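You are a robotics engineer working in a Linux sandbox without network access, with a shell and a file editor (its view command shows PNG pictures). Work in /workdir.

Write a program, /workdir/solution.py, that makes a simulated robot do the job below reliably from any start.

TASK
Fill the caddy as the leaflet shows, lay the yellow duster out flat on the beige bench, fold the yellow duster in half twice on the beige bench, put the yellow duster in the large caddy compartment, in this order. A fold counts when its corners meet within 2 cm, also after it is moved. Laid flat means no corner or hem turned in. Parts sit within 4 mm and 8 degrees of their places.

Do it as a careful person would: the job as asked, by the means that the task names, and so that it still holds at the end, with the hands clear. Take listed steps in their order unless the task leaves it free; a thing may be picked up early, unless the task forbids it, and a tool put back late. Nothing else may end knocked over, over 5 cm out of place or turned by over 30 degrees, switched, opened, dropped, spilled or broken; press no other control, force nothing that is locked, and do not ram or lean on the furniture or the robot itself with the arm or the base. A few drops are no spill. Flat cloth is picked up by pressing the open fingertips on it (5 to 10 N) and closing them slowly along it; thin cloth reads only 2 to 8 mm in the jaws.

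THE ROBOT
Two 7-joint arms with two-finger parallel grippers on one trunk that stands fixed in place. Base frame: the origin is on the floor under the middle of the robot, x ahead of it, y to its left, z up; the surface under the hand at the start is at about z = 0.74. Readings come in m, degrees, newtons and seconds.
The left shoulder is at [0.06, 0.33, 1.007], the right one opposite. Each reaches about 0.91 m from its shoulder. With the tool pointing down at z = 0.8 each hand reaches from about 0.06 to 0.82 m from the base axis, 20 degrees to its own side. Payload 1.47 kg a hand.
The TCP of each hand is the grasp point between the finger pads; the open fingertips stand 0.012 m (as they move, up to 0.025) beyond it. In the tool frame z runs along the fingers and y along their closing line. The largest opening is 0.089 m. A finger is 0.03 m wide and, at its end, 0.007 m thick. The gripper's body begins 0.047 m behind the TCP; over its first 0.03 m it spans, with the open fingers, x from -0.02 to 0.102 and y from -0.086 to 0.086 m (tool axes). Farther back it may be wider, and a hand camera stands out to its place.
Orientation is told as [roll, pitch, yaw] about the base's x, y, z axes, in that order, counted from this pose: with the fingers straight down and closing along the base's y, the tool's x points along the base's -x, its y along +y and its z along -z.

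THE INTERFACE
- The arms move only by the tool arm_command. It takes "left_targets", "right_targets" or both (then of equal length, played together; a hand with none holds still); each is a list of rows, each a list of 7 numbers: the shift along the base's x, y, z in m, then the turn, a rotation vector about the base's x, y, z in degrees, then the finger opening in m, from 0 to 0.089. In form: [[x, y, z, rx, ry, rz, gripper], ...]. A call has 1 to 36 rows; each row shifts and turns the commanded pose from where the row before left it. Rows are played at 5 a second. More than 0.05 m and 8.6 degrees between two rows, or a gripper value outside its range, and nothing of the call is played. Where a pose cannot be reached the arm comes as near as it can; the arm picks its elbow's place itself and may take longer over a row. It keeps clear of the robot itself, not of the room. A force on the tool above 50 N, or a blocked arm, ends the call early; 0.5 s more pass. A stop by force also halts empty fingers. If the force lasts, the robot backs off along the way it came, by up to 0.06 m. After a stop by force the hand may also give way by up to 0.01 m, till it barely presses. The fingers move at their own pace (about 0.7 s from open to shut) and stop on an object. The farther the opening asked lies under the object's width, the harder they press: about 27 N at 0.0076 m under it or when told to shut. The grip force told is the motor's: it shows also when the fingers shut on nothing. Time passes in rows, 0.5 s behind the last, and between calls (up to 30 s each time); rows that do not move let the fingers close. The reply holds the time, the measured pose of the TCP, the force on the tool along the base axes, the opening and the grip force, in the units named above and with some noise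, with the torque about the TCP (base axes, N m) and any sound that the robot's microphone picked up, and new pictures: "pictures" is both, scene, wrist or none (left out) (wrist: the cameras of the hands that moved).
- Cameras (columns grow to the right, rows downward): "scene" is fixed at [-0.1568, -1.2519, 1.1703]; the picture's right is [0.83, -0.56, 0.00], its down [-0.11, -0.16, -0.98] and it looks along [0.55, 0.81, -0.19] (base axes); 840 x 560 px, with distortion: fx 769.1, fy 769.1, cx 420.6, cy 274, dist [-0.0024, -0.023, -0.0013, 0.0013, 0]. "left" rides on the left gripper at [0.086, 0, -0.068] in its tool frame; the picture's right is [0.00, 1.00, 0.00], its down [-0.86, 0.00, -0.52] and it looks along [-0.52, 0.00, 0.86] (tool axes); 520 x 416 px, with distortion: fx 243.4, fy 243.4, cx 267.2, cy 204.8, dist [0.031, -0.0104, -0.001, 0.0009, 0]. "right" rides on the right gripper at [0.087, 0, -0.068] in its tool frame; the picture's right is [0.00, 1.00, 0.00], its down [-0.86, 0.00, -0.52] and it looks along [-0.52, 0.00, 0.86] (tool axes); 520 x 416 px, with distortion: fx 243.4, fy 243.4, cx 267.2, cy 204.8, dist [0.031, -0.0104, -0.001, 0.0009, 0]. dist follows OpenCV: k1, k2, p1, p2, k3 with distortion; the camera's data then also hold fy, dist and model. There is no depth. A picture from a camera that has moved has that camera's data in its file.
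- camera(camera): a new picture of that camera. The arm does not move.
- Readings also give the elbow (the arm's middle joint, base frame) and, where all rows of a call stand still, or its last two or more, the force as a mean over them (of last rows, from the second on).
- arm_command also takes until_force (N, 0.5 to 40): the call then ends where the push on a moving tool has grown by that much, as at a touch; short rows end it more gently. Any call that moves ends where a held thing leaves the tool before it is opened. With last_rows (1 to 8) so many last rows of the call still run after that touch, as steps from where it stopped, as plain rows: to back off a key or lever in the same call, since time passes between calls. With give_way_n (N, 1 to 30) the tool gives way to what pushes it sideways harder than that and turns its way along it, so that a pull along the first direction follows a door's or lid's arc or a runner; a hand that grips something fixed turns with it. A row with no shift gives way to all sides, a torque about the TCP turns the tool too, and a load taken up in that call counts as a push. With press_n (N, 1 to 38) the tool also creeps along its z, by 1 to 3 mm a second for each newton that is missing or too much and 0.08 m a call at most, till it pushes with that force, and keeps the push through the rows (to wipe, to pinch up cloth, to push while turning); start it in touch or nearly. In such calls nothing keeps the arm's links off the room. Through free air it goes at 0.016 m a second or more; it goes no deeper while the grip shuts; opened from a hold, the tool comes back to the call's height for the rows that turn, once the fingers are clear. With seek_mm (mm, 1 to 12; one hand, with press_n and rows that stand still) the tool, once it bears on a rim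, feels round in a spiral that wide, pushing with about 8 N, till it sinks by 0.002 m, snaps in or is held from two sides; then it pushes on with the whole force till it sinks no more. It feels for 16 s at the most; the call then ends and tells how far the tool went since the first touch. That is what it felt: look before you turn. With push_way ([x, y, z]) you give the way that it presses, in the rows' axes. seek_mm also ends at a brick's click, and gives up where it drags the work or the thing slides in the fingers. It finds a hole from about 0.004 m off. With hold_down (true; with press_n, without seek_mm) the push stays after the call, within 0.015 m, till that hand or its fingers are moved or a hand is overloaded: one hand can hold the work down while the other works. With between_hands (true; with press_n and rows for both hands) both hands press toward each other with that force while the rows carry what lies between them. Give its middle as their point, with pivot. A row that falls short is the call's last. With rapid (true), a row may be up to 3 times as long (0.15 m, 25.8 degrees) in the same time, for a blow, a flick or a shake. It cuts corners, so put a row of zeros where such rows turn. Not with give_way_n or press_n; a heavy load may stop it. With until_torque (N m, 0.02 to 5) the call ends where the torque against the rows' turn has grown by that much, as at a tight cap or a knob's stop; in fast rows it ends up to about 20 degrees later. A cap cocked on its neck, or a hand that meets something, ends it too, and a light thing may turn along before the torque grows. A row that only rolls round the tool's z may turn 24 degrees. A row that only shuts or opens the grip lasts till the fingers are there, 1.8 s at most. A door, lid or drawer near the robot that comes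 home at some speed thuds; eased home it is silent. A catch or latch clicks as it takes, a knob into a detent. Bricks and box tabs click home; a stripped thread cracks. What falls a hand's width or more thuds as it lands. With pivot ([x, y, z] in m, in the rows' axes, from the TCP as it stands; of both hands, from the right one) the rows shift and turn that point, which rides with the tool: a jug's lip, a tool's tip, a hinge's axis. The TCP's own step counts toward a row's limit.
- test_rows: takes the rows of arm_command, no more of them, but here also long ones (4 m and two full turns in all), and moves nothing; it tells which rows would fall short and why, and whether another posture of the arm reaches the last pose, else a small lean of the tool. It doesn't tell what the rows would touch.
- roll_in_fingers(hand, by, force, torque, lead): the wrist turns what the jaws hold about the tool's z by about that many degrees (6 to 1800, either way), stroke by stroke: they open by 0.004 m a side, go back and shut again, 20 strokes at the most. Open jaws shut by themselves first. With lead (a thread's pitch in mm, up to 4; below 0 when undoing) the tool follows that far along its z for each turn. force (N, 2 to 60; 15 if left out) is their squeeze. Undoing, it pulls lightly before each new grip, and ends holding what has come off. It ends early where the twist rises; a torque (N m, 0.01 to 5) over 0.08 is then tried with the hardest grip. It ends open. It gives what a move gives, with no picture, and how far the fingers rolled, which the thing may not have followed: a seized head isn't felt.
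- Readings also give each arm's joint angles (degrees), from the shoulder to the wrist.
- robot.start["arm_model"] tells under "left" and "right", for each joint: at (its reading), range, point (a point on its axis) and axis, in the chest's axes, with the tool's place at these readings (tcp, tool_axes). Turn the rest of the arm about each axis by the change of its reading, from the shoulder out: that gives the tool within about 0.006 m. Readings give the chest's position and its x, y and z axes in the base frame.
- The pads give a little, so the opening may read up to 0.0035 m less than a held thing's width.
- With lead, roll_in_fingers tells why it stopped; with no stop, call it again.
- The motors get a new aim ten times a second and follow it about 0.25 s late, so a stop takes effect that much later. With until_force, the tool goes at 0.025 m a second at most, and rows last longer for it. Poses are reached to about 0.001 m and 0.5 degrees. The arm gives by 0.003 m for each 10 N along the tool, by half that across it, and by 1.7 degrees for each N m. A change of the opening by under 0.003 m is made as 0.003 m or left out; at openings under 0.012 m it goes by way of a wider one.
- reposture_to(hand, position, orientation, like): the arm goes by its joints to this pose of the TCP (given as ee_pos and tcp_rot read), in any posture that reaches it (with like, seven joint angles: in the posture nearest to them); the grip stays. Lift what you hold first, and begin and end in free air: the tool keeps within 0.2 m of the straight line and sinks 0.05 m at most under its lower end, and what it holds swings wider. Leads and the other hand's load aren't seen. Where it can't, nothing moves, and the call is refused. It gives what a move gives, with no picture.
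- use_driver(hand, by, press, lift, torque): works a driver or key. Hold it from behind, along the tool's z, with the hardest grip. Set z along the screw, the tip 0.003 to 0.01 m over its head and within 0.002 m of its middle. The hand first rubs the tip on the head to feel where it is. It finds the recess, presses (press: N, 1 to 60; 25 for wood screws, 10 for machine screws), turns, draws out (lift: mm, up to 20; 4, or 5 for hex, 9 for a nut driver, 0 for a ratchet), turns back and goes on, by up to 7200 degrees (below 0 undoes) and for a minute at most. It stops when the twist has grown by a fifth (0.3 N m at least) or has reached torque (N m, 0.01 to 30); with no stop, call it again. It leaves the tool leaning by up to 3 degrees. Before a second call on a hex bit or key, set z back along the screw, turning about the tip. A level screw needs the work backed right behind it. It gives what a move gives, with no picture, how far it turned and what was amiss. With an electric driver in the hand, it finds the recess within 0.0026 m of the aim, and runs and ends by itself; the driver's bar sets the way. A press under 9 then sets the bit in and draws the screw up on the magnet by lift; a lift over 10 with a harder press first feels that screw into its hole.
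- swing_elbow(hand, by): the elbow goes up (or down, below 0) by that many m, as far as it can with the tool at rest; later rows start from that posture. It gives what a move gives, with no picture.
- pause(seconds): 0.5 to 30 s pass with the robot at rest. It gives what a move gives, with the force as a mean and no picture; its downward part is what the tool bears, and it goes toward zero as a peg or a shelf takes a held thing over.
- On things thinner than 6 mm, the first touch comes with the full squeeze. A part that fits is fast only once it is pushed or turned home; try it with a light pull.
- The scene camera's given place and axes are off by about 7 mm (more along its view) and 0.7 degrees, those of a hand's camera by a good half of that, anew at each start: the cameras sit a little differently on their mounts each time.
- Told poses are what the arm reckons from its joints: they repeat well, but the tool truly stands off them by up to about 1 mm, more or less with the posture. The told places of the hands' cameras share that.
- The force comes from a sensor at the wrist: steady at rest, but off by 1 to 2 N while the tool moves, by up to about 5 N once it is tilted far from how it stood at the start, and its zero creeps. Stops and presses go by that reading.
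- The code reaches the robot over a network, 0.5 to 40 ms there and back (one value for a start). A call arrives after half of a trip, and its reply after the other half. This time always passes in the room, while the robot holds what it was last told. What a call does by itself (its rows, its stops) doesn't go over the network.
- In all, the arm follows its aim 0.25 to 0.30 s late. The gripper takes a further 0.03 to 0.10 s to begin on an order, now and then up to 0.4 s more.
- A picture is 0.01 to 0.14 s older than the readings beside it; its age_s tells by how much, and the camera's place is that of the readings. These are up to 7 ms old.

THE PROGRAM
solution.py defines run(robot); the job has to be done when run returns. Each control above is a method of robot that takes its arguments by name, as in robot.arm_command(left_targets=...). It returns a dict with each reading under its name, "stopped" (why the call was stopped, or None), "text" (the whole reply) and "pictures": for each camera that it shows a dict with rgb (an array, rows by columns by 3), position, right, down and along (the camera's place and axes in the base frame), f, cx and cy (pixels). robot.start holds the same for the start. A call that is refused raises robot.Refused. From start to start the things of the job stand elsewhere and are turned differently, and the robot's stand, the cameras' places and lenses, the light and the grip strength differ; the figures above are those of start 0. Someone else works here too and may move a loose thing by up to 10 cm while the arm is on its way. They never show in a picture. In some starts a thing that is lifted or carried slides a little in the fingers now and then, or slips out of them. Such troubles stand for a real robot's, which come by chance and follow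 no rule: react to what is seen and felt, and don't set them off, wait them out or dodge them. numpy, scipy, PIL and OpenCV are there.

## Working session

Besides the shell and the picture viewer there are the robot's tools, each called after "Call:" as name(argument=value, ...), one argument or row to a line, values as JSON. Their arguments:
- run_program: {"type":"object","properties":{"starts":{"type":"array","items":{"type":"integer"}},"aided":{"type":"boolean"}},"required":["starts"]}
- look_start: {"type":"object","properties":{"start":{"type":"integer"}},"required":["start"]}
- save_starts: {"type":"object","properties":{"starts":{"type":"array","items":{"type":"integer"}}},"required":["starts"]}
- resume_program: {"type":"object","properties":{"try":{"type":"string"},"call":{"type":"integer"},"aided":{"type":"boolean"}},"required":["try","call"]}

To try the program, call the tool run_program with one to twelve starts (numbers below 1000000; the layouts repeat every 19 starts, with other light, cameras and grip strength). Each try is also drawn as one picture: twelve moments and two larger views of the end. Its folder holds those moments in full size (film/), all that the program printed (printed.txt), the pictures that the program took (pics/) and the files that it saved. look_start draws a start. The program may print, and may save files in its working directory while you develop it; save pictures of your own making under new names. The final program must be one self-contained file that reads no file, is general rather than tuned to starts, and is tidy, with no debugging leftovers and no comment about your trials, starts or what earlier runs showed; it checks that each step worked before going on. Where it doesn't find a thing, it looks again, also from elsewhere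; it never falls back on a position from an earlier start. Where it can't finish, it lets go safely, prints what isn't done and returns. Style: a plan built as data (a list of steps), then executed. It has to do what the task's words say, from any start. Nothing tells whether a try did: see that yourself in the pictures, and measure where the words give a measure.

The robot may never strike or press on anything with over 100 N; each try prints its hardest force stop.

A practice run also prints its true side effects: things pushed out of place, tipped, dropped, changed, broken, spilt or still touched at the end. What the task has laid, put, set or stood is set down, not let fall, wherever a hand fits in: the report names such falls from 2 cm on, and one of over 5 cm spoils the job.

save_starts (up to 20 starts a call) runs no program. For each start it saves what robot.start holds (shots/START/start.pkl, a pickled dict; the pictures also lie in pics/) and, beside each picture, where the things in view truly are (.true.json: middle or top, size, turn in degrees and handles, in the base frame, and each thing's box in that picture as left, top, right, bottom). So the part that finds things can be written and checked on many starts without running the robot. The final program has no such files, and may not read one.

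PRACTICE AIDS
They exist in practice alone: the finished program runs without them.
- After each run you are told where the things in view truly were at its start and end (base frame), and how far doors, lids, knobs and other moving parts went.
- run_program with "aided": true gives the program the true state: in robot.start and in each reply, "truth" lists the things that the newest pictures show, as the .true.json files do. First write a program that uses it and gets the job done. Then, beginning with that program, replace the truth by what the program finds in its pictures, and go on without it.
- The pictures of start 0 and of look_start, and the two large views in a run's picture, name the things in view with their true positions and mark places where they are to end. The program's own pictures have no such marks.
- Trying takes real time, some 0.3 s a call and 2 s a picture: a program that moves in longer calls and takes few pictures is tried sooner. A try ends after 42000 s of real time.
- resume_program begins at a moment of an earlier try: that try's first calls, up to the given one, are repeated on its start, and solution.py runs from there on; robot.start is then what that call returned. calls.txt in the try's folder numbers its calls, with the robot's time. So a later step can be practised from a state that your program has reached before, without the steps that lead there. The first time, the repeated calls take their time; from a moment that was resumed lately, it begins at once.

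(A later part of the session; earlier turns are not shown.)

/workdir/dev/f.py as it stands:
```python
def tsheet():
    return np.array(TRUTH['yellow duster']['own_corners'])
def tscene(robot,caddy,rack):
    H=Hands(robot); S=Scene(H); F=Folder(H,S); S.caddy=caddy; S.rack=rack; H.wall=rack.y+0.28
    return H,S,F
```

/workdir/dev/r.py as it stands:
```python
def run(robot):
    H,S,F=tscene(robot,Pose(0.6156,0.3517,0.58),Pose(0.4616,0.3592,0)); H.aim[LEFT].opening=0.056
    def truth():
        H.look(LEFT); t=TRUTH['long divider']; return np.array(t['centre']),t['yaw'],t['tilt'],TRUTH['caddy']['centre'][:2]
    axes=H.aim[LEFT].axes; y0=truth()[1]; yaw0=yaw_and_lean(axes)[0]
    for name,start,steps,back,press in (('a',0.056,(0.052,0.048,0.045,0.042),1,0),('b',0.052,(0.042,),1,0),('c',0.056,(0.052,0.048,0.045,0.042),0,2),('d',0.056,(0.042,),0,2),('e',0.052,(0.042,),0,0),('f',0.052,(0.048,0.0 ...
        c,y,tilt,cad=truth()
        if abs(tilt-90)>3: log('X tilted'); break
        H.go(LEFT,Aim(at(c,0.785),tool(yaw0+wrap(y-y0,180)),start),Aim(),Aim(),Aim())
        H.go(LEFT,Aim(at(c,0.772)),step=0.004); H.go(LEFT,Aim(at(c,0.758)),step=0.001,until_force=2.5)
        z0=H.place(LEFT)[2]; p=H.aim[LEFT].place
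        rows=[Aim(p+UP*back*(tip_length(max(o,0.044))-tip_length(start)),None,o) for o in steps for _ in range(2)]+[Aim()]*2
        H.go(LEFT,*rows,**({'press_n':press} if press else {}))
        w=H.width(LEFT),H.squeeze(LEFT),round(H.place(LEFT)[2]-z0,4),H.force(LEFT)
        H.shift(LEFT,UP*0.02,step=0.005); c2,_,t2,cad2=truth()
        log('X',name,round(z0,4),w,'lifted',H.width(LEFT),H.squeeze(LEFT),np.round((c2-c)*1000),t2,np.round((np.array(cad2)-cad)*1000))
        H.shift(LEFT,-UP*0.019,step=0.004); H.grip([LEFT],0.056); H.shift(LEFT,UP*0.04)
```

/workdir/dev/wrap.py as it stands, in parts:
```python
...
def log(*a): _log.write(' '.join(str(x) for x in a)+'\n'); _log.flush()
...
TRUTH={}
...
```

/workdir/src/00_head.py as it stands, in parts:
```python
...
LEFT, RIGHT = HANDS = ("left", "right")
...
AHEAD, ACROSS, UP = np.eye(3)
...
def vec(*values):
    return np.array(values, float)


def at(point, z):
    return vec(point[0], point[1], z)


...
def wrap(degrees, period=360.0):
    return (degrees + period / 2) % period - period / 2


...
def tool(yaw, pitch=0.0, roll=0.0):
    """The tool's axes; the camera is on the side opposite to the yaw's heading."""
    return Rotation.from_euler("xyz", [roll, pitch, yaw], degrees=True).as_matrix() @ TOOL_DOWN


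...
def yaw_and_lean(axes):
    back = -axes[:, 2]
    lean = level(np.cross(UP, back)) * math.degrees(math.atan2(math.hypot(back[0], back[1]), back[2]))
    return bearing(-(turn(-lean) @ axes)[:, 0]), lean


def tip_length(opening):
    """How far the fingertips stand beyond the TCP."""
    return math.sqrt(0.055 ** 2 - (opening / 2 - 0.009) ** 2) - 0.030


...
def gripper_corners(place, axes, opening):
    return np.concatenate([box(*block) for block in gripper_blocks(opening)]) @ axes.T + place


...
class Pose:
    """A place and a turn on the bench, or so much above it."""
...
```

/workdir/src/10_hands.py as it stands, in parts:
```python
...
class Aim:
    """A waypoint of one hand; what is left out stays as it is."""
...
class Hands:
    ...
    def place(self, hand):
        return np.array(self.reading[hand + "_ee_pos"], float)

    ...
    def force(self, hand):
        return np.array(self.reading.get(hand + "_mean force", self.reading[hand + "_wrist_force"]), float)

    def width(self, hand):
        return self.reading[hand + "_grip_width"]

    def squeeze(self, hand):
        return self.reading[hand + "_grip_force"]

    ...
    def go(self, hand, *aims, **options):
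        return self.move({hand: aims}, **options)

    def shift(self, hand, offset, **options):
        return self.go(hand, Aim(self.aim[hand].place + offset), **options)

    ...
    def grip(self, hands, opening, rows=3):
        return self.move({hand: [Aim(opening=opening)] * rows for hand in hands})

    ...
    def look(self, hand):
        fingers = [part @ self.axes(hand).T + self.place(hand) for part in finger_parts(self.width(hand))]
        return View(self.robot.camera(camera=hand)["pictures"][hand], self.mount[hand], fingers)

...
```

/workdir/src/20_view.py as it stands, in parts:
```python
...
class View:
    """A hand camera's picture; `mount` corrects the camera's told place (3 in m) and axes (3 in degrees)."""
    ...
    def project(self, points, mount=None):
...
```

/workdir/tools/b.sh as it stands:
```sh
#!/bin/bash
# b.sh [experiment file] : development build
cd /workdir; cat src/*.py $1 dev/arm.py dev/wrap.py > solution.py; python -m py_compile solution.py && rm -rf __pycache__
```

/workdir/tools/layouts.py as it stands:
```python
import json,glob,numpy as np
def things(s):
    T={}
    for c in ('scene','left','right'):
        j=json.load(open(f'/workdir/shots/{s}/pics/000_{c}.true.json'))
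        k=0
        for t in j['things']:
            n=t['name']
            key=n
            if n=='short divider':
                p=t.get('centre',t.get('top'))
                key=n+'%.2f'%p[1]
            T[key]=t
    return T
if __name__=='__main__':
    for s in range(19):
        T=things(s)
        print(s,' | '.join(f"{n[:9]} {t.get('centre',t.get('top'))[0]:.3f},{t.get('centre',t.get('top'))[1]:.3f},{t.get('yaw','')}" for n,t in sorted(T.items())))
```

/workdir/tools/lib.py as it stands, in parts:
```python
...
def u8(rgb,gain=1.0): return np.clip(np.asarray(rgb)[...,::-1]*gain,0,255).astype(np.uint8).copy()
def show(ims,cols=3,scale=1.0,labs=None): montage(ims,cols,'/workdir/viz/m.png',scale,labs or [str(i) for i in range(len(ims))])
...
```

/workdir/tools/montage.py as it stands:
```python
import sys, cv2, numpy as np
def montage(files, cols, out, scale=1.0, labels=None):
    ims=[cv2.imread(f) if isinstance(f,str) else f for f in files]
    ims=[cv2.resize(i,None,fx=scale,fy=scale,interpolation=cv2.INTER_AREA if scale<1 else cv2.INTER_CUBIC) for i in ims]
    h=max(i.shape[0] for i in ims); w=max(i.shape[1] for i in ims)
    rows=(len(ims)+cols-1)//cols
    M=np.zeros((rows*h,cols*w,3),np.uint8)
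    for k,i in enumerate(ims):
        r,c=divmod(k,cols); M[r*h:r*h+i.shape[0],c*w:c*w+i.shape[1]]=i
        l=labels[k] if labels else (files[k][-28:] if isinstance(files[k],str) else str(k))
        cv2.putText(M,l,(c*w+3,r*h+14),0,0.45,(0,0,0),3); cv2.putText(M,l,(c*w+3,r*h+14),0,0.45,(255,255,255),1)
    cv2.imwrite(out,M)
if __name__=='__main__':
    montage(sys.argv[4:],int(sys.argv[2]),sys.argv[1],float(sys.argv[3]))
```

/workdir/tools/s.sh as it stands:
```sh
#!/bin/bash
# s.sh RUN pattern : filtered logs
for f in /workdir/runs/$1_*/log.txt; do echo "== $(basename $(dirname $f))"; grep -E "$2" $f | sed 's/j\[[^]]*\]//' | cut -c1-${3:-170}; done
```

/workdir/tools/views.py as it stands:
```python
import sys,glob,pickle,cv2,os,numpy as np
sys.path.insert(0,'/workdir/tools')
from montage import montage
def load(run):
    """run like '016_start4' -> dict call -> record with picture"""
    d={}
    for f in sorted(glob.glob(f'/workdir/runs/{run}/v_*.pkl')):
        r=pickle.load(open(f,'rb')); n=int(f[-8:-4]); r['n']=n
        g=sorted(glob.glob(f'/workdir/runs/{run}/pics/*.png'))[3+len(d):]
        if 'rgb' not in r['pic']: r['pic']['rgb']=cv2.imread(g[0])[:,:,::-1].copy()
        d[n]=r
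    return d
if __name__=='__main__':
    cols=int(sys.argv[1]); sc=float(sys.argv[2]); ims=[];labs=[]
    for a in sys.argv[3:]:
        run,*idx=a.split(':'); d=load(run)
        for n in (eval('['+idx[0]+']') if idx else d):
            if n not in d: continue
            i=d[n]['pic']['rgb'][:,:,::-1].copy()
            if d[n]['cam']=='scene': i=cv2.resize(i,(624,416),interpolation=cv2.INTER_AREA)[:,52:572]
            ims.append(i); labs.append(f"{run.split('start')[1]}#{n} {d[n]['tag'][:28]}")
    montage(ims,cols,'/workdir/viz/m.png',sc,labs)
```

Call:
resume_program(
  try="067_start156",
  call=116,
  aided=true,
)

```text
start 156: the program ran to its end; ended at 267 s after 71 calls; force stops 0; side effects: none; picture: runs/068_start156/film.png
truly, at the start (base frame, m): caddy middle [0.615, 0.353, 0.765], turned -89.0 degrees; long divider middle [0.444, 0.36, 0.765], turned -90.0 degrees; short divider middle [0.479, 0.426, 0.765], turned -90.0 degrees; short divider middle [0.479, 0.294, 0.765], turned -90.0 degrees; glass spray bottle middle [0.37, 0.515, 0.816], turned 87.0 degrees; cream cleaner bottle middle [0.391, 0.382, 0.811], turned -74.0 degrees; pink sponge middle [0.375, 0.137, 0.77], turned 70.0 degrees; yellow duster middle [0.549, -0.036, 0.756], its own corners [[0.595, 0.041, 0.746], [0.668, -0.039, 0.741], [0.437, -0.073, 0.742], [0.49, 0.057, 0.741]], 34% lying open; beige bench top [0.63, -0.33, 0.74], turned -90.0 degrees; large caddy compartment top [0.614, 0.407, 0.743], turned -89.0 degrees; leaflet middle [0.834, 0.36, 0.873], turned -90.0 degrees
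truly, at the end (base frame, m): caddy middle [0.609, 0.359, 0.765], turned -87.0 degrees; long divider middle [0.622, 0.417, 0.745], turned -44.0 degrees; short divider middle [0.479, 0.426, 0.765], turned -90.0 degrees; short divider middle [0.479, 0.294, 0.765], turned -90.0 degrees; glass spray bottle middle [0.37, 0.515, 0.816], turned 87.0 degrees; cream cleaner bottle middle [0.391, 0.382, 0.811], turned -74.0 degrees; pink sponge middle [0.375, 0.137, 0.77], turned 70.0 degrees; yellow duster middle [0.549, -0.036, 0.756], its own corners [[0.595, 0.041, 0.746], [0.668, -0.039, 0.741], [0.437, -0.073, 0.742], [0.49, 0.057, 0.741]], 34% lying open; beige bench top [0.63, -0.33, 0.74], turned -90.0 degrees; large caddy compartment top [0.606, 0.413, 0.743], turned -87.0 degrees; leaflet middle [0.834, 0.36, 0.873], turned -90.0 degrees
```

```bash
cd /workdir && tools/s.sh 068 '^X|Error|Trace' 200 | head -20
```

```text
== 068_start156
X a 0.7653 (0.0416, 0.4, np.float64(0.0044), array([-0.26, -0.2 ,  4.7 ])) lifted 0.0416 0.1 [7. 7. 0.] 90 [0. 0.]
X b 0.7662 (0.0419, 1.3, np.float64(0.0029), array([ 0.98, -0.48,  2.58])) lifted 0.0416 0.0 [1. 1. 0.] 90 [1. 0.]
X c 0.7655 (0.0424, 0.8, np.float64(0.0027), array([-0.31,  0.34,  2.94])) lifted 0.0424 0.1 [1. 1. 0.] 90 [0. 0.]
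X d 0.7654 (0.0419, 0.0, np.float64(0.0046), array([ 0.33, -0.77,  5.32])) lifted 0.0419 0.0 [6. 4. 0.] 90 [3. 3.]
X e 0.7659 (0.0429, 0.5, np.float64(0.0036), array([-0.25, -0.24,  4.58])) lifted 0.0424 0.0 [-6. 13.  0.] 90 [-11.   1.]
X f 0.7662 (0.0384, 0.7, np.float64(0.0041), array([-0.53,  0.28,  4.96])) lifted 0.0384 0.0 [4. 4. 0.] 90 [0. 0.]
X g 0.7651 (0.044, 17.8, np.float64(0.0022), array([-0.35,  0.09,  1.67])) lifted 0.044 17.9 [ 0.  1. 20.] 90 [1. 0.]
```

```bash
cd /workdir && python - <<'E'
import re
s=open('dev/r.py').read()
s=re.sub(r"in \(\('a'.*\):\n","in (('a',0.052,(0.048,0.045,0.042),0,10),('b',0.052,(0.042,),0,10),('c',0.052,(0.048,0.045,0.042),0,18),('d',0.056,(0.042,),0,18),('e',0.056,(0.042,),1,0),('f',0.056,(0.043,),1,0),('g',0.056,(0.043,),1.3,0),('h',0.056,(0.0425,),0,6),('i',0.056,(0.042,),1,0),('j',0.056,(0.043,),1,0)):\n",s)
s=s.replace("        rows=[","        if press: H.go(LEFT,*[Aim()]*4,press_n=press); p=H.aim[LEFT].place\n        rows=[")
s=s.replace("Aim(p+UP*back*(tip_length(max(o,0.044))-tip_length(start)),None,o)","Aim(None if press else p+UP*back*(tip_length(max(o,0.044))-tip_length(start)),None,o)")
s=s.replace("round(H.place(LEFT)[2]-z0,4),H.force(LEFT)","float(round(H.place(LEFT)[2],4)),float(H.force(LEFT)[2])")
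open('dev/r.py','w').write(s)
E
tools/b.sh "dev/f.py dev/r.py"
```

```text
(no output)
```

Call:
resume_program(
  try="067_start156",
  call=116,
  aided=true,
)

```text
start 156: the program ran to its end; ended at 310 s after 106 calls; force stops 0; side effects: none; picture: runs/069_start156/film.png
truly, at the start (base frame, m): caddy middle [0.615, 0.353, 0.765], turned -89.0 degrees; long divider middle [0.444, 0.36, 0.765], turned -90.0 degrees; short divider middle [0.479, 0.426, 0.765], turned -90.0 degrees; short divider middle [0.479, 0.294, 0.765], turned -90.0 degrees; glass spray bottle middle [0.37, 0.515, 0.816], turned 87.0 degrees; cream cleaner bottle middle [0.391, 0.382, 0.811], turned -74.0 degrees; pink sponge middle [0.375, 0.137, 0.77], turned 70.0 degrees; yellow duster middle [0.549, -0.036, 0.756], its own corners [[0.595, 0.041, 0.746], [0.668, -0.039, 0.741], [0.437, -0.073, 0.742], [0.49, 0.057, 0.741]], 34% lying open; beige bench top [0.63, -0.33, 0.74], turned -90.0 degrees; large caddy compartment top [0.614, 0.407, 0.743], turned -89.0 degrees; leaflet middle [0.834, 0.36, 0.873], turned -90.0 degrees
truly, at the end (base frame, m): caddy middle [0.635, 0.361, 0.765], turned -91.0 degrees; long divider middle [0.648, 0.412, 0.745], turned -44.0 degrees; short divider middle [0.479, 0.426, 0.765], turned -90.0 degrees; short divider middle [0.479, 0.294, 0.765], turned -90.0 degrees; glass spray bottle middle [0.37, 0.515, 0.816], turned 87.0 degrees; cream cleaner bottle middle [0.391, 0.382, 0.811], turned -74.0 degrees; pink sponge middle [0.375, 0.137, 0.77], turned 70.0 degrees; yellow duster middle [0.549, -0.036, 0.756], its own corners [[0.595, 0.041, 0.746], [0.668, -0.039, 0.741], [0.437, -0.073, 0.742], [0.49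, 0.057, 0.741]], 34% lying open; beige bench top [0.63, -0.33, 0.74], turned -90.0 degrees; large caddy compartment top [0.635, 0.415, 0.743], turned -91.0 degrees; leaflet middle [0.835, 0.36, 0.873], turned -90.0 degrees
```

```bash
cd /workdir && tools/s.sh 069 '^X|Error|Trace' 200 | head -20
```

```text
== 069_start156
X a 0.7661 (0.0477, 0.1, 0.7669, 10.12) lifted 0.0419 0.1 [4. 3. 0.] 90 [ 0. -1.]
X b 0.7659 (0.0416, 0.1, 0.7699, 13.97) lifted 0.0416 0.0 [5. 3. 0.] 90 [3. 2.]
X c 0.7661 (0.0483, 0.3, 0.7667, 15.6) lifted 0.0424 0.0 [7. 2. 0.] 90 [5. 0.]
X d 0.7653 (0.0419, 0.1, 0.7687, 18.93) lifted 0.0419 0.0 [8. 2. 0.] 90 [8. 3.]
X e 0.7654 (0.0419, 0.8, 0.7696, 4.65) lifted 0.0416 0.1 [5. 5. 0.] 90 [0. 0.]
X f 0.7653 (0.0432, 0.6, 0.7677, 2.43) lifted 0.0429 0.1 [0. 1. 0.] 90 [1. 0.]
X g 0.7654 (0.0432, 0.2, 0.7682, 1.89) lifted 0.0432 0.0 [0. 1. 0.] 90 [0. 1.]
X h 0.7654 (0.0445, 0.2, 0.7689, 8.02) lifted 0.0445 0.0 [4. 2. 0.] 90 [1. 0.]
X i 0.7652 (0.0424, 0.6, 0.7699, 4.82) lifted 0.0424 0.2 [5. 5. 0.] 90 [2. 2.]
X j 0.7655 (0.0435, 0.1, 0.7681, 2.93) lifted 0.0432 0.1 [1. 1. 0.] 90 [ 0. -1.]
```

```bash
cd /workdir && cat > dev/r.py <<'E'
def run(robot):
    H,S,F=tscene(robot,Pose(0.6156,0.3517,0.58),Pose(0.4616,0.3592,0)); H.aim[LEFT].opening=0.056
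    def truth():
        H.look(LEFT); t=TRUTH['long divider']; return np.array(t['centre']),t['yaw'],t['tilt'],TRUTH['caddy']['centre'][:2]
    axes=H.aim[LEFT].axes; y0=truth()[1]; yaw0=yaw_and_lean(axes)[0]
    for pitch,shut in ((15,0.042),(30,0.042),(-15,0.042),(-30,0.042),(40,0.042),(20,0.036),(30,0.0),(-20,0.036),(10,0.042)):
        c,y,tilt,cad=truth(); start=0.054
        if abs(tilt-90)>3: log('X tilted'); break
        A=tool(yaw0+wrap(y-y0,180),pitch); low=gripper_corners(vec(0,0,0),A,start)[:8]; low=low[np.argsort(low[:,2])[:2]].mean(0)
        p=at(c,0.743)-low
        H.go(LEFT,Aim(p+UP*0.03,A,start),Aim(),Aim(),Aim())
        H.go(LEFT,Aim(p+UP*0.007),step=0.004); H.go(LEFT,Aim(p-UP*0.007),step=0.001,until_force=2.5)
        z0=H.place(LEFT)[2]-p[2]; q=H.aim[LEFT].place
        H.go(LEFT,*[Aim(q-A[:,2]*(tip_length(0.044)-tip_length(start)),None,shut)]*4)
        w=H.width(LEFT),H.squeeze(LEFT),float(round(H.place(LEFT)[2]-p[2],4)),float(H.force(LEFT)[2])
        H.shift(LEFT,UP*0.02,step=0.005); c2,_,t2,cad2=truth()
        log('X',pitch,shut,round(z0,4),w,'lifted',H.width(LEFT),H.squeeze(LEFT),np.round((c2-c)*1000),t2,np.round((np.array(cad2)-cad)*1000))
        H.shift(LEFT,-UP*0.019,step=0.004); H.grip([LEFT],0.056); H.shift(LEFT,UP*0.04)
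E
tools/b.sh "dev/f.py dev/r.py"
```

```text
(no output)
```

Call:
resume_program(
  try="067_start156",
  call=116,
  aided=true,
)

```text
start 156: the program ran to its end; ended at 297 s after 91 calls; force stops 0; side effects: none; picture: runs/070_start156/film.png
truly, at the start (base frame, m): caddy middle [0.615, 0.353, 0.765], turned -89.0 degrees; long divider middle [0.444, 0.36, 0.765], turned -90.0 degrees; short divider middle [0.479, 0.426, 0.765], turned -90.0 degrees; short divider middle [0.479, 0.294, 0.765], turned -90.0 degrees; glass spray bottle middle [0.37, 0.515, 0.816], turned 87.0 degrees; cream cleaner bottle middle [0.391, 0.382, 0.811], turned -74.0 degrees; pink sponge middle [0.375, 0.137, 0.77], turned 70.0 degrees; yellow duster middle [0.549, -0.036, 0.756], its own corners [[0.595, 0.041, 0.746], [0.668, -0.039, 0.741], [0.437, -0.073, 0.742], [0.49, 0.057, 0.741]], 34% lying open; beige bench top [0.63, -0.33, 0.74], turned -90.0 degrees; large caddy compartment top [0.614, 0.407, 0.743], turned -89.0 degrees; leaflet middle [0.834, 0.36, 0.873], turned -90.0 degrees
truly, at the end (base frame, m): caddy middle [0.616, 0.357, 0.765], turned -90.0 degrees; long divider middle [0.609, 0.388, 0.745], turned -42.0 degrees; short divider middle [0.479, 0.426, 0.765], turned -90.0 degrees; short divider middle [0.479, 0.294, 0.765], turned -90.0 degrees; glass spray bottle middle [0.37, 0.515, 0.816], turned 87.0 degrees; cream cleaner bottle middle [0.391, 0.382, 0.811], turned -74.0 degrees; pink sponge middle [0.375, 0.137, 0.77], turned 70.0 degrees; yellow duster middle [0.549, -0.036, 0.756], its own corners [[0.595, 0.041, 0.746], [0.668, -0.039, 0.741], [0.437, -0.073, 0.742], [0.49, 0.057, 0.741]], 34% lying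 open; beige bench top [0.63, -0.33, 0.74], turned -90.0 degrees; large caddy compartment top [0.616, 0.411, 0.743], turned -90.0 degrees; leaflet middle [0.834, 0.36, 0.873], turned -90.0 degrees
```

```bash
cd /workdir && ls -d runs/07*; tools/s.sh 070 '^X|Error|Trace' 200 | head -20
```

```text
runs/070_start156
== 070_start156
X 15 0.042 0.0009 (0.044, 17.3, 0.0018, 2.83) lifted 0.044 17.2 [ 0.  1. 20.] 90 [0. 0.]
X 30 0.042 0.0002 (0.044, 17.6, 0.0015, 0.75) lifted 0.044 17.1 [ 1.  1. 21.] 90 [1. 0.]
X -15 0.042 0.0005 (0.044, 18.0, 0.0021, 0.29) lifted 0.044 18.6 [ 0.  1. 20.] 89 [-1.  0.]
X -30 0.042 0.0078 (0.0419, 0.0, 0.0083, 2.22) lifted 0.0419 0.1 [-1.  0.  0.] 90 [0. 1.]
X 40 0.042 -0.0 (0.044, 18.5, 0.001, 0.6) lifted 0.044 18.1 [ 1.  0. 20.] 90 [0. 0.]
X 20 0.036 0.0003 (0.044, 18.6, 0.0018, 0.95) lifted 0.044 19.1 [ 0.  1. 21.] 90 [1. 1.]
X 30 0.0 -0.0 (0.044, 27.5, 0.0014, 0.97) lifted 0.044 27.7 [ 0.  0. 21.] 90 [0. 0.]
X -20 0.036 0.0006 (0.044, 16.9, 0.002, 0.8) lifted 0.044 16.8 [ 0.  0. 20.] 90 [0. 0.]
X 10 0.042 0.0007 (0.044, 18.7, 0.0021, 1.28) lifted 0.044 17.4 [ 0.  1. 21.] 90 [0. 0.]
```

```bash
cd /workdir && grep -E '^(DOWN|INHAND|caddy|ASIDE|PLAN)' runs/067_start157/log.txt | sed -n '12,32p' | cut -c1-120; cat runs/067_*/log.txt | grep '^caddy 1 ' | awk '{print int($3*10)/10}' | sort -n | uniq -c | tr '\n' ';'; grep -c "^DOWN" runs/067_start157/log.txt
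```

```text
INHAND long divider down [-3.2 -1.   1.8] yaw -180 tilt 180 w 0.0029 19.2 BIG
caddy 5 0.79
PLAN long divider (585.4,193.4,-134.49,z-3) (708.5,393.1,-89.59) 0.09 [0.     0.     0.7855] (-90.00000000000001, array(
INHAND long divider gripped [ 0.7 -0.2  1. ] yaw 0 tilt 180 w 0.0029 18.5 BIG
INHAND long divider lifted [ 0.1 -0.5  1.1] yaw 0 tilt 180 w 0.0029 19.0 BIG
caddy 1 0.99
DOWN long divider 0 0 0 0.044 [0.05, 0.07, 0.0]
DOWN long divider 0.8 0 0 0.047 [0.02, -0.16, 0.0]
DOWN long divider -0.8 0 0 0.0433 [0.03, -0.1, 0.01]
DOWN long divider 0 0.7 0 0.0478 [0.02, -0.09, 0.0]
DOWN long divider 0 -0.7 0 0.0479 [0.04, 0.08, 0.0]
DOWN long divider 1.6 0 0 0.0438 [0.03, 0.04, 0.0]
DOWN long divider -1.6 0 0 0.0438 [0.03, 0.05, 0.01]
INHAND long divider blocked [ 0.5 -0.7  0.7] yaw 0 tilt 180 w 0.0029 18.8 BIG
ASIDE long divider [0.5869 0.1937 0.762 ] (135.4952141856366, array([ 0., -0.,  0.]))
INHAND long divider down [-0.2 -0.1  0.7] yaw 0 tilt 180 w 0.0029 19.1 BIG
caddy 5 0.8
PLAN long divider (586.5,193.5,45.49,z-3) (708.5,393.0,90.40) 0.09 [0.     0.     0.7855] (89.99999999999999, array([ 0.
INHAND long divider gripped [ 2.1 -0.4  0.2] yaw -180 tilt 180 w 0.0029 19.2 BIG
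INHAND long divider lifted [ 1.8 -0.9  0. ] yaw 180 tilt 179 w 0.0029 19.0 BIG
caddy 1 0.99
      1 0.3;      1 0.5;      8 0.8;     21 0.9;     15 1;101
```

```bash
cd /workdir && python - <<'E'
exec(open('/workdir/tools/lib.py').read())
ims=[]
for run,name,k in (('070_start156','long divider',0),('067_start158','short divider',-3)):
    d=load(run); r=d[sorted(d)[k]]
    t=min([t for t in r['truth'] if t['name']==name],key=lambda t:t['centre'][2]); 
    v=View(r['pic'],np.zeros(6),[]); c=v.project(np.array(t['centre'])).astype(int)
    h=130 if k==0 else 60
    im=u8(v.rgb,1.4)[max(c[1]-h,0):c[1]+h,max(c[0]-h,0):c[0]+h]; ims.append(cv2.resize(im,(520,520),interpolation=cv2.INTER_CUBIC))
show(ims,2)
E
grep -E '^INHAND near.*(blocked|down)' runs/067_start157/log.txt | cut -c1-100; cat runs/06[2-7]_*/log.txt | grep -E '^DOWN long' | grep -v xx | awk '{print $4,$5,($7<0.03)}' | sort | uniq -c | sort -rn | head -12 | tr '\n' ';'
```

```text
INHAND near short divider down [23.6 -0.4 26.7] yaw 0 tilt 176 w 0.0029 18.6 BIG
INHAND near short divider blocked [3.5 0.  0.5] yaw 0 tilt 180 w 0.0029 18.7 BIG
INHAND near short divider down [ 2.2 -0.7  0.3] yaw 0 tilt 180 w 0.0029 19.6 BIG
INHAND near short divider down [-0.7  0.2  0. ] yaw 180 tilt 180 w 0.0029 19.0 BIG
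INHAND near short divider blocked [-5.7 -0.1 -1.2] yaw -180 tilt 179 w 0.0029 18.8 BIG
INHAND near short divider down [-5.2 -0.8 -0.5] yaw -180 tilt 180 w 0.0029 18.6 BIG
INHAND near short divider down [-0.5 -0.3  0.5] yaw 180 tilt 180 w 0.0029 19.5 BIG
     43 0 0 0;     20 0.8 0 0;     14 -0.8 0 0;     13 0 0.7 0;     11 1.6 0 0;     11 0 -0.7 0;     11 -1.6 0 0;      9 0 0 1;      1 0.8 0 1;      1 0 0.7 1;      1 -0.8 0 1;
```

View /workdir/viz/m.png

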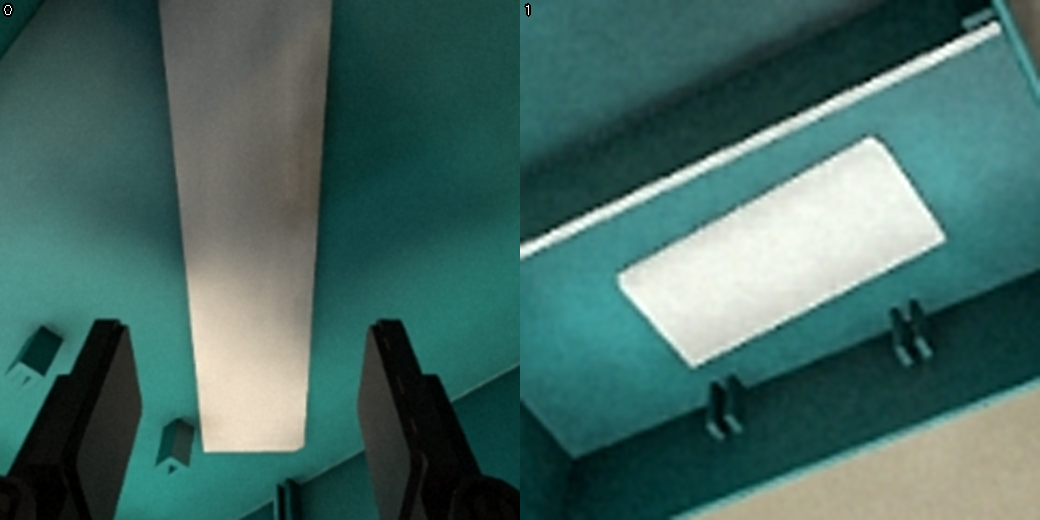

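```bash
cd /workdir && wc -l src/*.py && cat src/45_rescue.py
```

```text
   185 src/00_head.py
   239 src/10_hands.py
    93 src/20_view.py
   214 src/30_things.py
    96 src/35_fallen.py
   109 src/40_grips.py
   185 src/45_rescue.py
   219 src/50_scene.py
   331 src/60_caddy.py
   176 src/70_sheet.py
   451 src/80_duster.py
    49 src/90_plan.py
  2347 total


# ---------------------------------------------------------------- planning how to stand a fallen part up

def holds_of(shape):
    """Where a shape can be held: closing line, jaws, point between the pads, the tips' reaches past it, and a cost."""
    if shape.round:
        body = Jaws(0.049, 0.068, 0.0)
        return [(heading(roll), jaws, UP * (BENCH + height), (0.012, 0.005), cost) for roll in range(0, 180, 15)
                for jaws, height, cost in ((body, 0.06, 0), (body, 0.075, 0.3), (body, 0.035, 1), (NECK, 0.128, 2))]
    if shape is SPONGE:
        return [(closing, jaws, shape.middle + (0, y, 0), (0.012, 0.005, -0.002), cost + abs(y) / 0.03)
                for closing, jaws, offsets, cost in ((AHEAD, PAD.jaws, (0, -0.02, 0.02), 0),
                                                     (UP, Jaws(0.06, 0.078, 0.042), (0, -0.02, 0.02), 0),
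                                                     (ACROSS, Jaws(0.084, OPEN, 0.066), (0,), 2)) for y in offsets]
    offsets = [y for y in (0, -0.025, 0.025, -0.05, 0.05, -0.075, 0.075) if abs(y) < shape.body[:, 1].max() - 0.015]
    return [(closing, jaws, shape.middle + (0, y, 0), reaches, cost + abs(y) / 0.04) for y in offsets
            for closing, jaws, reaches, cost in ((AHEAD, replace(FACES, approach=0.024), (0.004, -0.006), 0),
                                                 (UP, EDGES, (-0.001,), 3))]


def free_length(shape, grip):
    """How far a divider that is held by its edges stands out on the side away from the camera."""
    return shape.body[:, 1].max() + grip.point[1] * grip.axes[1, 0]


def grips_on(shape, lie):
    """All ways to take a shape as it lies with the tool no more than about half-way from upright to level."""
    for (closing, jaws, point, reaches, cost), side in product(holds_of(shape), (1, -1)):
        square = AHEAD if closing[2] else UP
        for ahead in turn(np.outer(np.arange(0, 360, 180 if jaws is EDGES else 15), closing)) @ square:
            downward = -lie.axes[2] @ ahead
            for rank, reach in enumerate(reaches if downward > 0.6 else ()):
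                axes = np.column_stack([np.cross(side * closing, ahead), side * closing, ahead])
                grip = Grip(point + (reach - tip_length(jaws.width)) * ahead, axes, jaws,
                            cost + 0.5 * rank + 2 * (1 - downward) + 3 * abs(lie.axes[2] @ closing))
                if jaws is not EDGES or free_length(shape, grip) > 0.068:
                    yield grip


def stances(shape):
    """The ways in which a shape rests on the bench, as its axes, in groups from standing to lying."""
    if shape.round:
        return [[np.eye(3)], [turn(AHEAD * 90) @ turn(UP * roll) for roll in range(0, 360, 15)]]
    upright, on_end = (list(turn(np.outer(angles, AHEAD))) for angles in ((0, 180), (90, 270)))
    flat = [turn((0, angle, 0)) for angle in (90, 270)]
    return [upright, on_end, flat] if shape is SPONGE else [upright, flat]


def resting(shape, axes, spot):
    """The shape with those axes, at rest on a level spot."""
    return Lie(spot - UP * ((shape.body - shape.middle) @ axes[2]).min(), axes, shape.middle)


def stance_of(shape, lie, slack):
    """The number of the stance within so many degrees of which the shape lies, and its axes set level; or None."""
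    for number, group in enumerate(stances(shape)):
        up = level(lie.axes[2]) if shape.round and number else max((axes[2] for axes in group), key=lie.axes[2].dot)
        if up @ lie.axes[2] > math.cos(math.radians(slack)):
            return number, lie.axes @ turn(np.degrees(np.cross(up, lie.axes[2])))
    return None, lie.axes


def standing(shape, lie):
    """The pose of a shape that stands upright, or upside down if that is the same."""
    return Pose(*lie.middle[:2], bearing(lie.axes[:, 0]), lie.middle[2] - shape.middle[2])


class Rescue:
    """Plans the moves by which a part gets to stand on a free spot."""

    def __init__(self, hands, scene, part, shunned=None):
        self.hands, self.scene, self.part, self.shape, self.shunned = hands, scene, part, part.shape, shunned
        self.firm = np.concatenate([scene.obstacles(part), scene.caddy.world(RIBS)])
        self.obstacles = np.concatenate([self.firm, scene.cloth])
        self.tree = cKDTree(self.obstacles)
        self.spots = scene.free_spots(self.obstacles)
        self.patience = 0

    def room(self, grip, lie, obstacles):
        """The least gap round the gripper on its way to the grip, along its own axis; 0 if the arm cannot do it."""
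        (place, axes), opening = grip.on(lie), grip.jaws.approach
        heights = np.minimum(*(gripper_corners(place, axes, one)[:, 2] for one in (opening, grip.jaws.width))) - BENCH
        if heights[:16].min() < 0.001 or heights[16:].min() < 0.006:
            return 0.0
        near = obstacles[np.linalg.norm(obstacles - place, axis=1) < 0.3]
        before = place - 0.05 * axes[:, 2]
        room = gripper_gaps(place, axes, opening, lie.world(self.shape.body), 4).min()
        for passed in (place, (place + before) / 2, before, before + UP * 0.04, before + UP * 0.08):
            room = min(room, gripper_gaps(passed, axes, opening, near).min(initial=1.0))
            if room <= 0:
                return 0.0
        for passed in (place, before):
            joints = self.hands.posture(LEFT, passed, axes, opening)
            if joints is None or self.tree.query(self.hands.arm[LEFT].forward(joints)[0][5])[0] < 0.11:
                return 0.0
        return room

    def picks(self, lie, goal, obstacles):
        """The best grips that take the part as it lies and could also rest it in one of the goal's stances."""
        options = []
        for grip in (grip for grip in grips_on(self.shape, lie) if grip.jaws != self.shunned):
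            base = min(goal, key=lambda axes: 2 * abs(axes[2] @ grip.axes[:, 1]) + axes[2] @ grip.axes[:, 2])
            _, slant, upward = base[2] @ grip.axes
            if grip.jaws is EDGES and goal[0][2, 2]:
                options.append((grip.cost, grip, None))
            elif abs(slant) < 0.15 and upward < -0.6:
                options.append((grip.cost + 2 * (1 + upward), grip, base))
        found = []
        for cost, grip, base in sorted(options, key=lambda option: option[0]):
            room = self.room(grip, lie, obstacles)
            if room > 0.001:
                found.append((cost + max(0.01 - room, 0) / 0.004, grip, base))
            if len(found) == 24:
                break
        return [option[1:] for option in sorted(found, key=lambda option: option[0])]

    def rests(self, grip, base):
        """Yields the lies on free spots in which the part can be left with that grip and stance."""
        for spot, wrist in product(self.spots, (180, 150, 210, 120, 240, 90, 270, 60, 300, 30, 330)):
            yaw = self.hands.arm[LEFT].outward(spot) + wrist - yaw_and_lean(base @ grip.axes)[0]
            lie = resting(self.shape, turn(UP * yaw) @ base, spot)
            body = lie.world(self.shape.body)
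            if (self.scene.edge_gap(body).min() > 0.015 and self.tree.query(body)[0].min() > 0.015
                    and self.room(grip, lie, self.obstacles) > 0.005):
                yield lie

    def leads_on(self, lie, stance):
        """Whether the part can be taken further from that lie."""
        self.patience -= 1
        if stance:
            return self.next_move(lie, stance - 1, self.obstacles) is not None
        start, home = standing(self.shape, lie), self.scene.home(self.part)
        return choose_grip(self.hands, self.part, start, self.part.turned_to(home), self.firm) is not None

    def next_move(self, lie, stance, obstacles):
        """A grip, a lie in that stance and the lift to get there; a grip by the edges comes without these."""
        for grip, base in self.picks(lie, stances(self.shape)[stance], obstacles):
            if base is None:
                return grip, None, 0.0
            for goal in self.rests(grip, base):
                lift = carrying_lift(self.hands, self.part, grip, lie, goal, self.firm)
                if lift and self.patience > 0 and self.leads_on(goal, stance):
                    return grip, goal, lift
                if self.patience <= 0:
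                    return None
        return None

    def first_move(self, lie):
        """The move that brings the part nearest to standing, if need be from close by the duster; or None."""
        for obstacles, stance in product((self.obstacles, self.firm), range(len(stances(self.shape)))):
            self.patience = 30
            move = self.next_move(lie, stance, obstacles)
            if move:
                return move
        return None

    def stand_for(self, grip):
        """A lie on a free spot in which a part that is held from above can be stood."""
        for goal in self.rests(grip, np.eye(3)):
            if self.leads_on(goal, 0):
                return goal
        raise Trouble(f"there is no room to set the {self.part.name} down")

    def drag(self, lie):
        """A touch of the shut fingertips on the part, and the shift that takes it to where it has more room."""
        body = lie.world(self.shape.body)
        hindrances = cKDTree(self.firm[self.firm[:, 2] > min(body[:, 2].max(), BENCH + 0.04), :2])

        def room_after(shift):
            moved = np.concatenate([body + shift * share for share in (0.25, 0.5, 0.75, 1)])
            gaps = np.minimum(hindrances.query(moved[:, :2])[0], self.scene.edge_gap(moved) + 0.01)
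            through_wall = (self.scene.in_caddy(moved) != np.tile(self.scene.in_caddy(body), 4))
            return -np.exp(-gaps / 0.015).sum() - 10 * (through_wall & (moved[:, 2] < CADDY_RIM)).sum()

        shift = max((0.04 * heading(angle) for angle in range(0, 360, 15)), key=room_after)
        near = body[np.linalg.norm((body - lie.middle)[:, :2], axis=1) < 0.026]
        spot = at(lie.middle - 0.15 * shift * self.shape.round, near[:, 2].max() + 0.008)
        for lean, yaw in product((0, 15, 30, 40), range(0, 360, 30)):
            axes = leaning(yaw, left_of(level(shift)) * lean)
            place = spot - tip_length(0.0) * axes[:, 2]
            touch = Grip((place - lie.middle) @ lie.axes + lie.own, lie.axes.T @ axes, Jaws(0.0, 0.0, 0.0))
            if all(self.room(touch, replace(lie, middle=lie.middle + way), self.firm) > 0.003 for way in (0, shift)):
                return touch, shift
        raise Trouble(f"the {self.part.name} lies where it cannot be taken")
```

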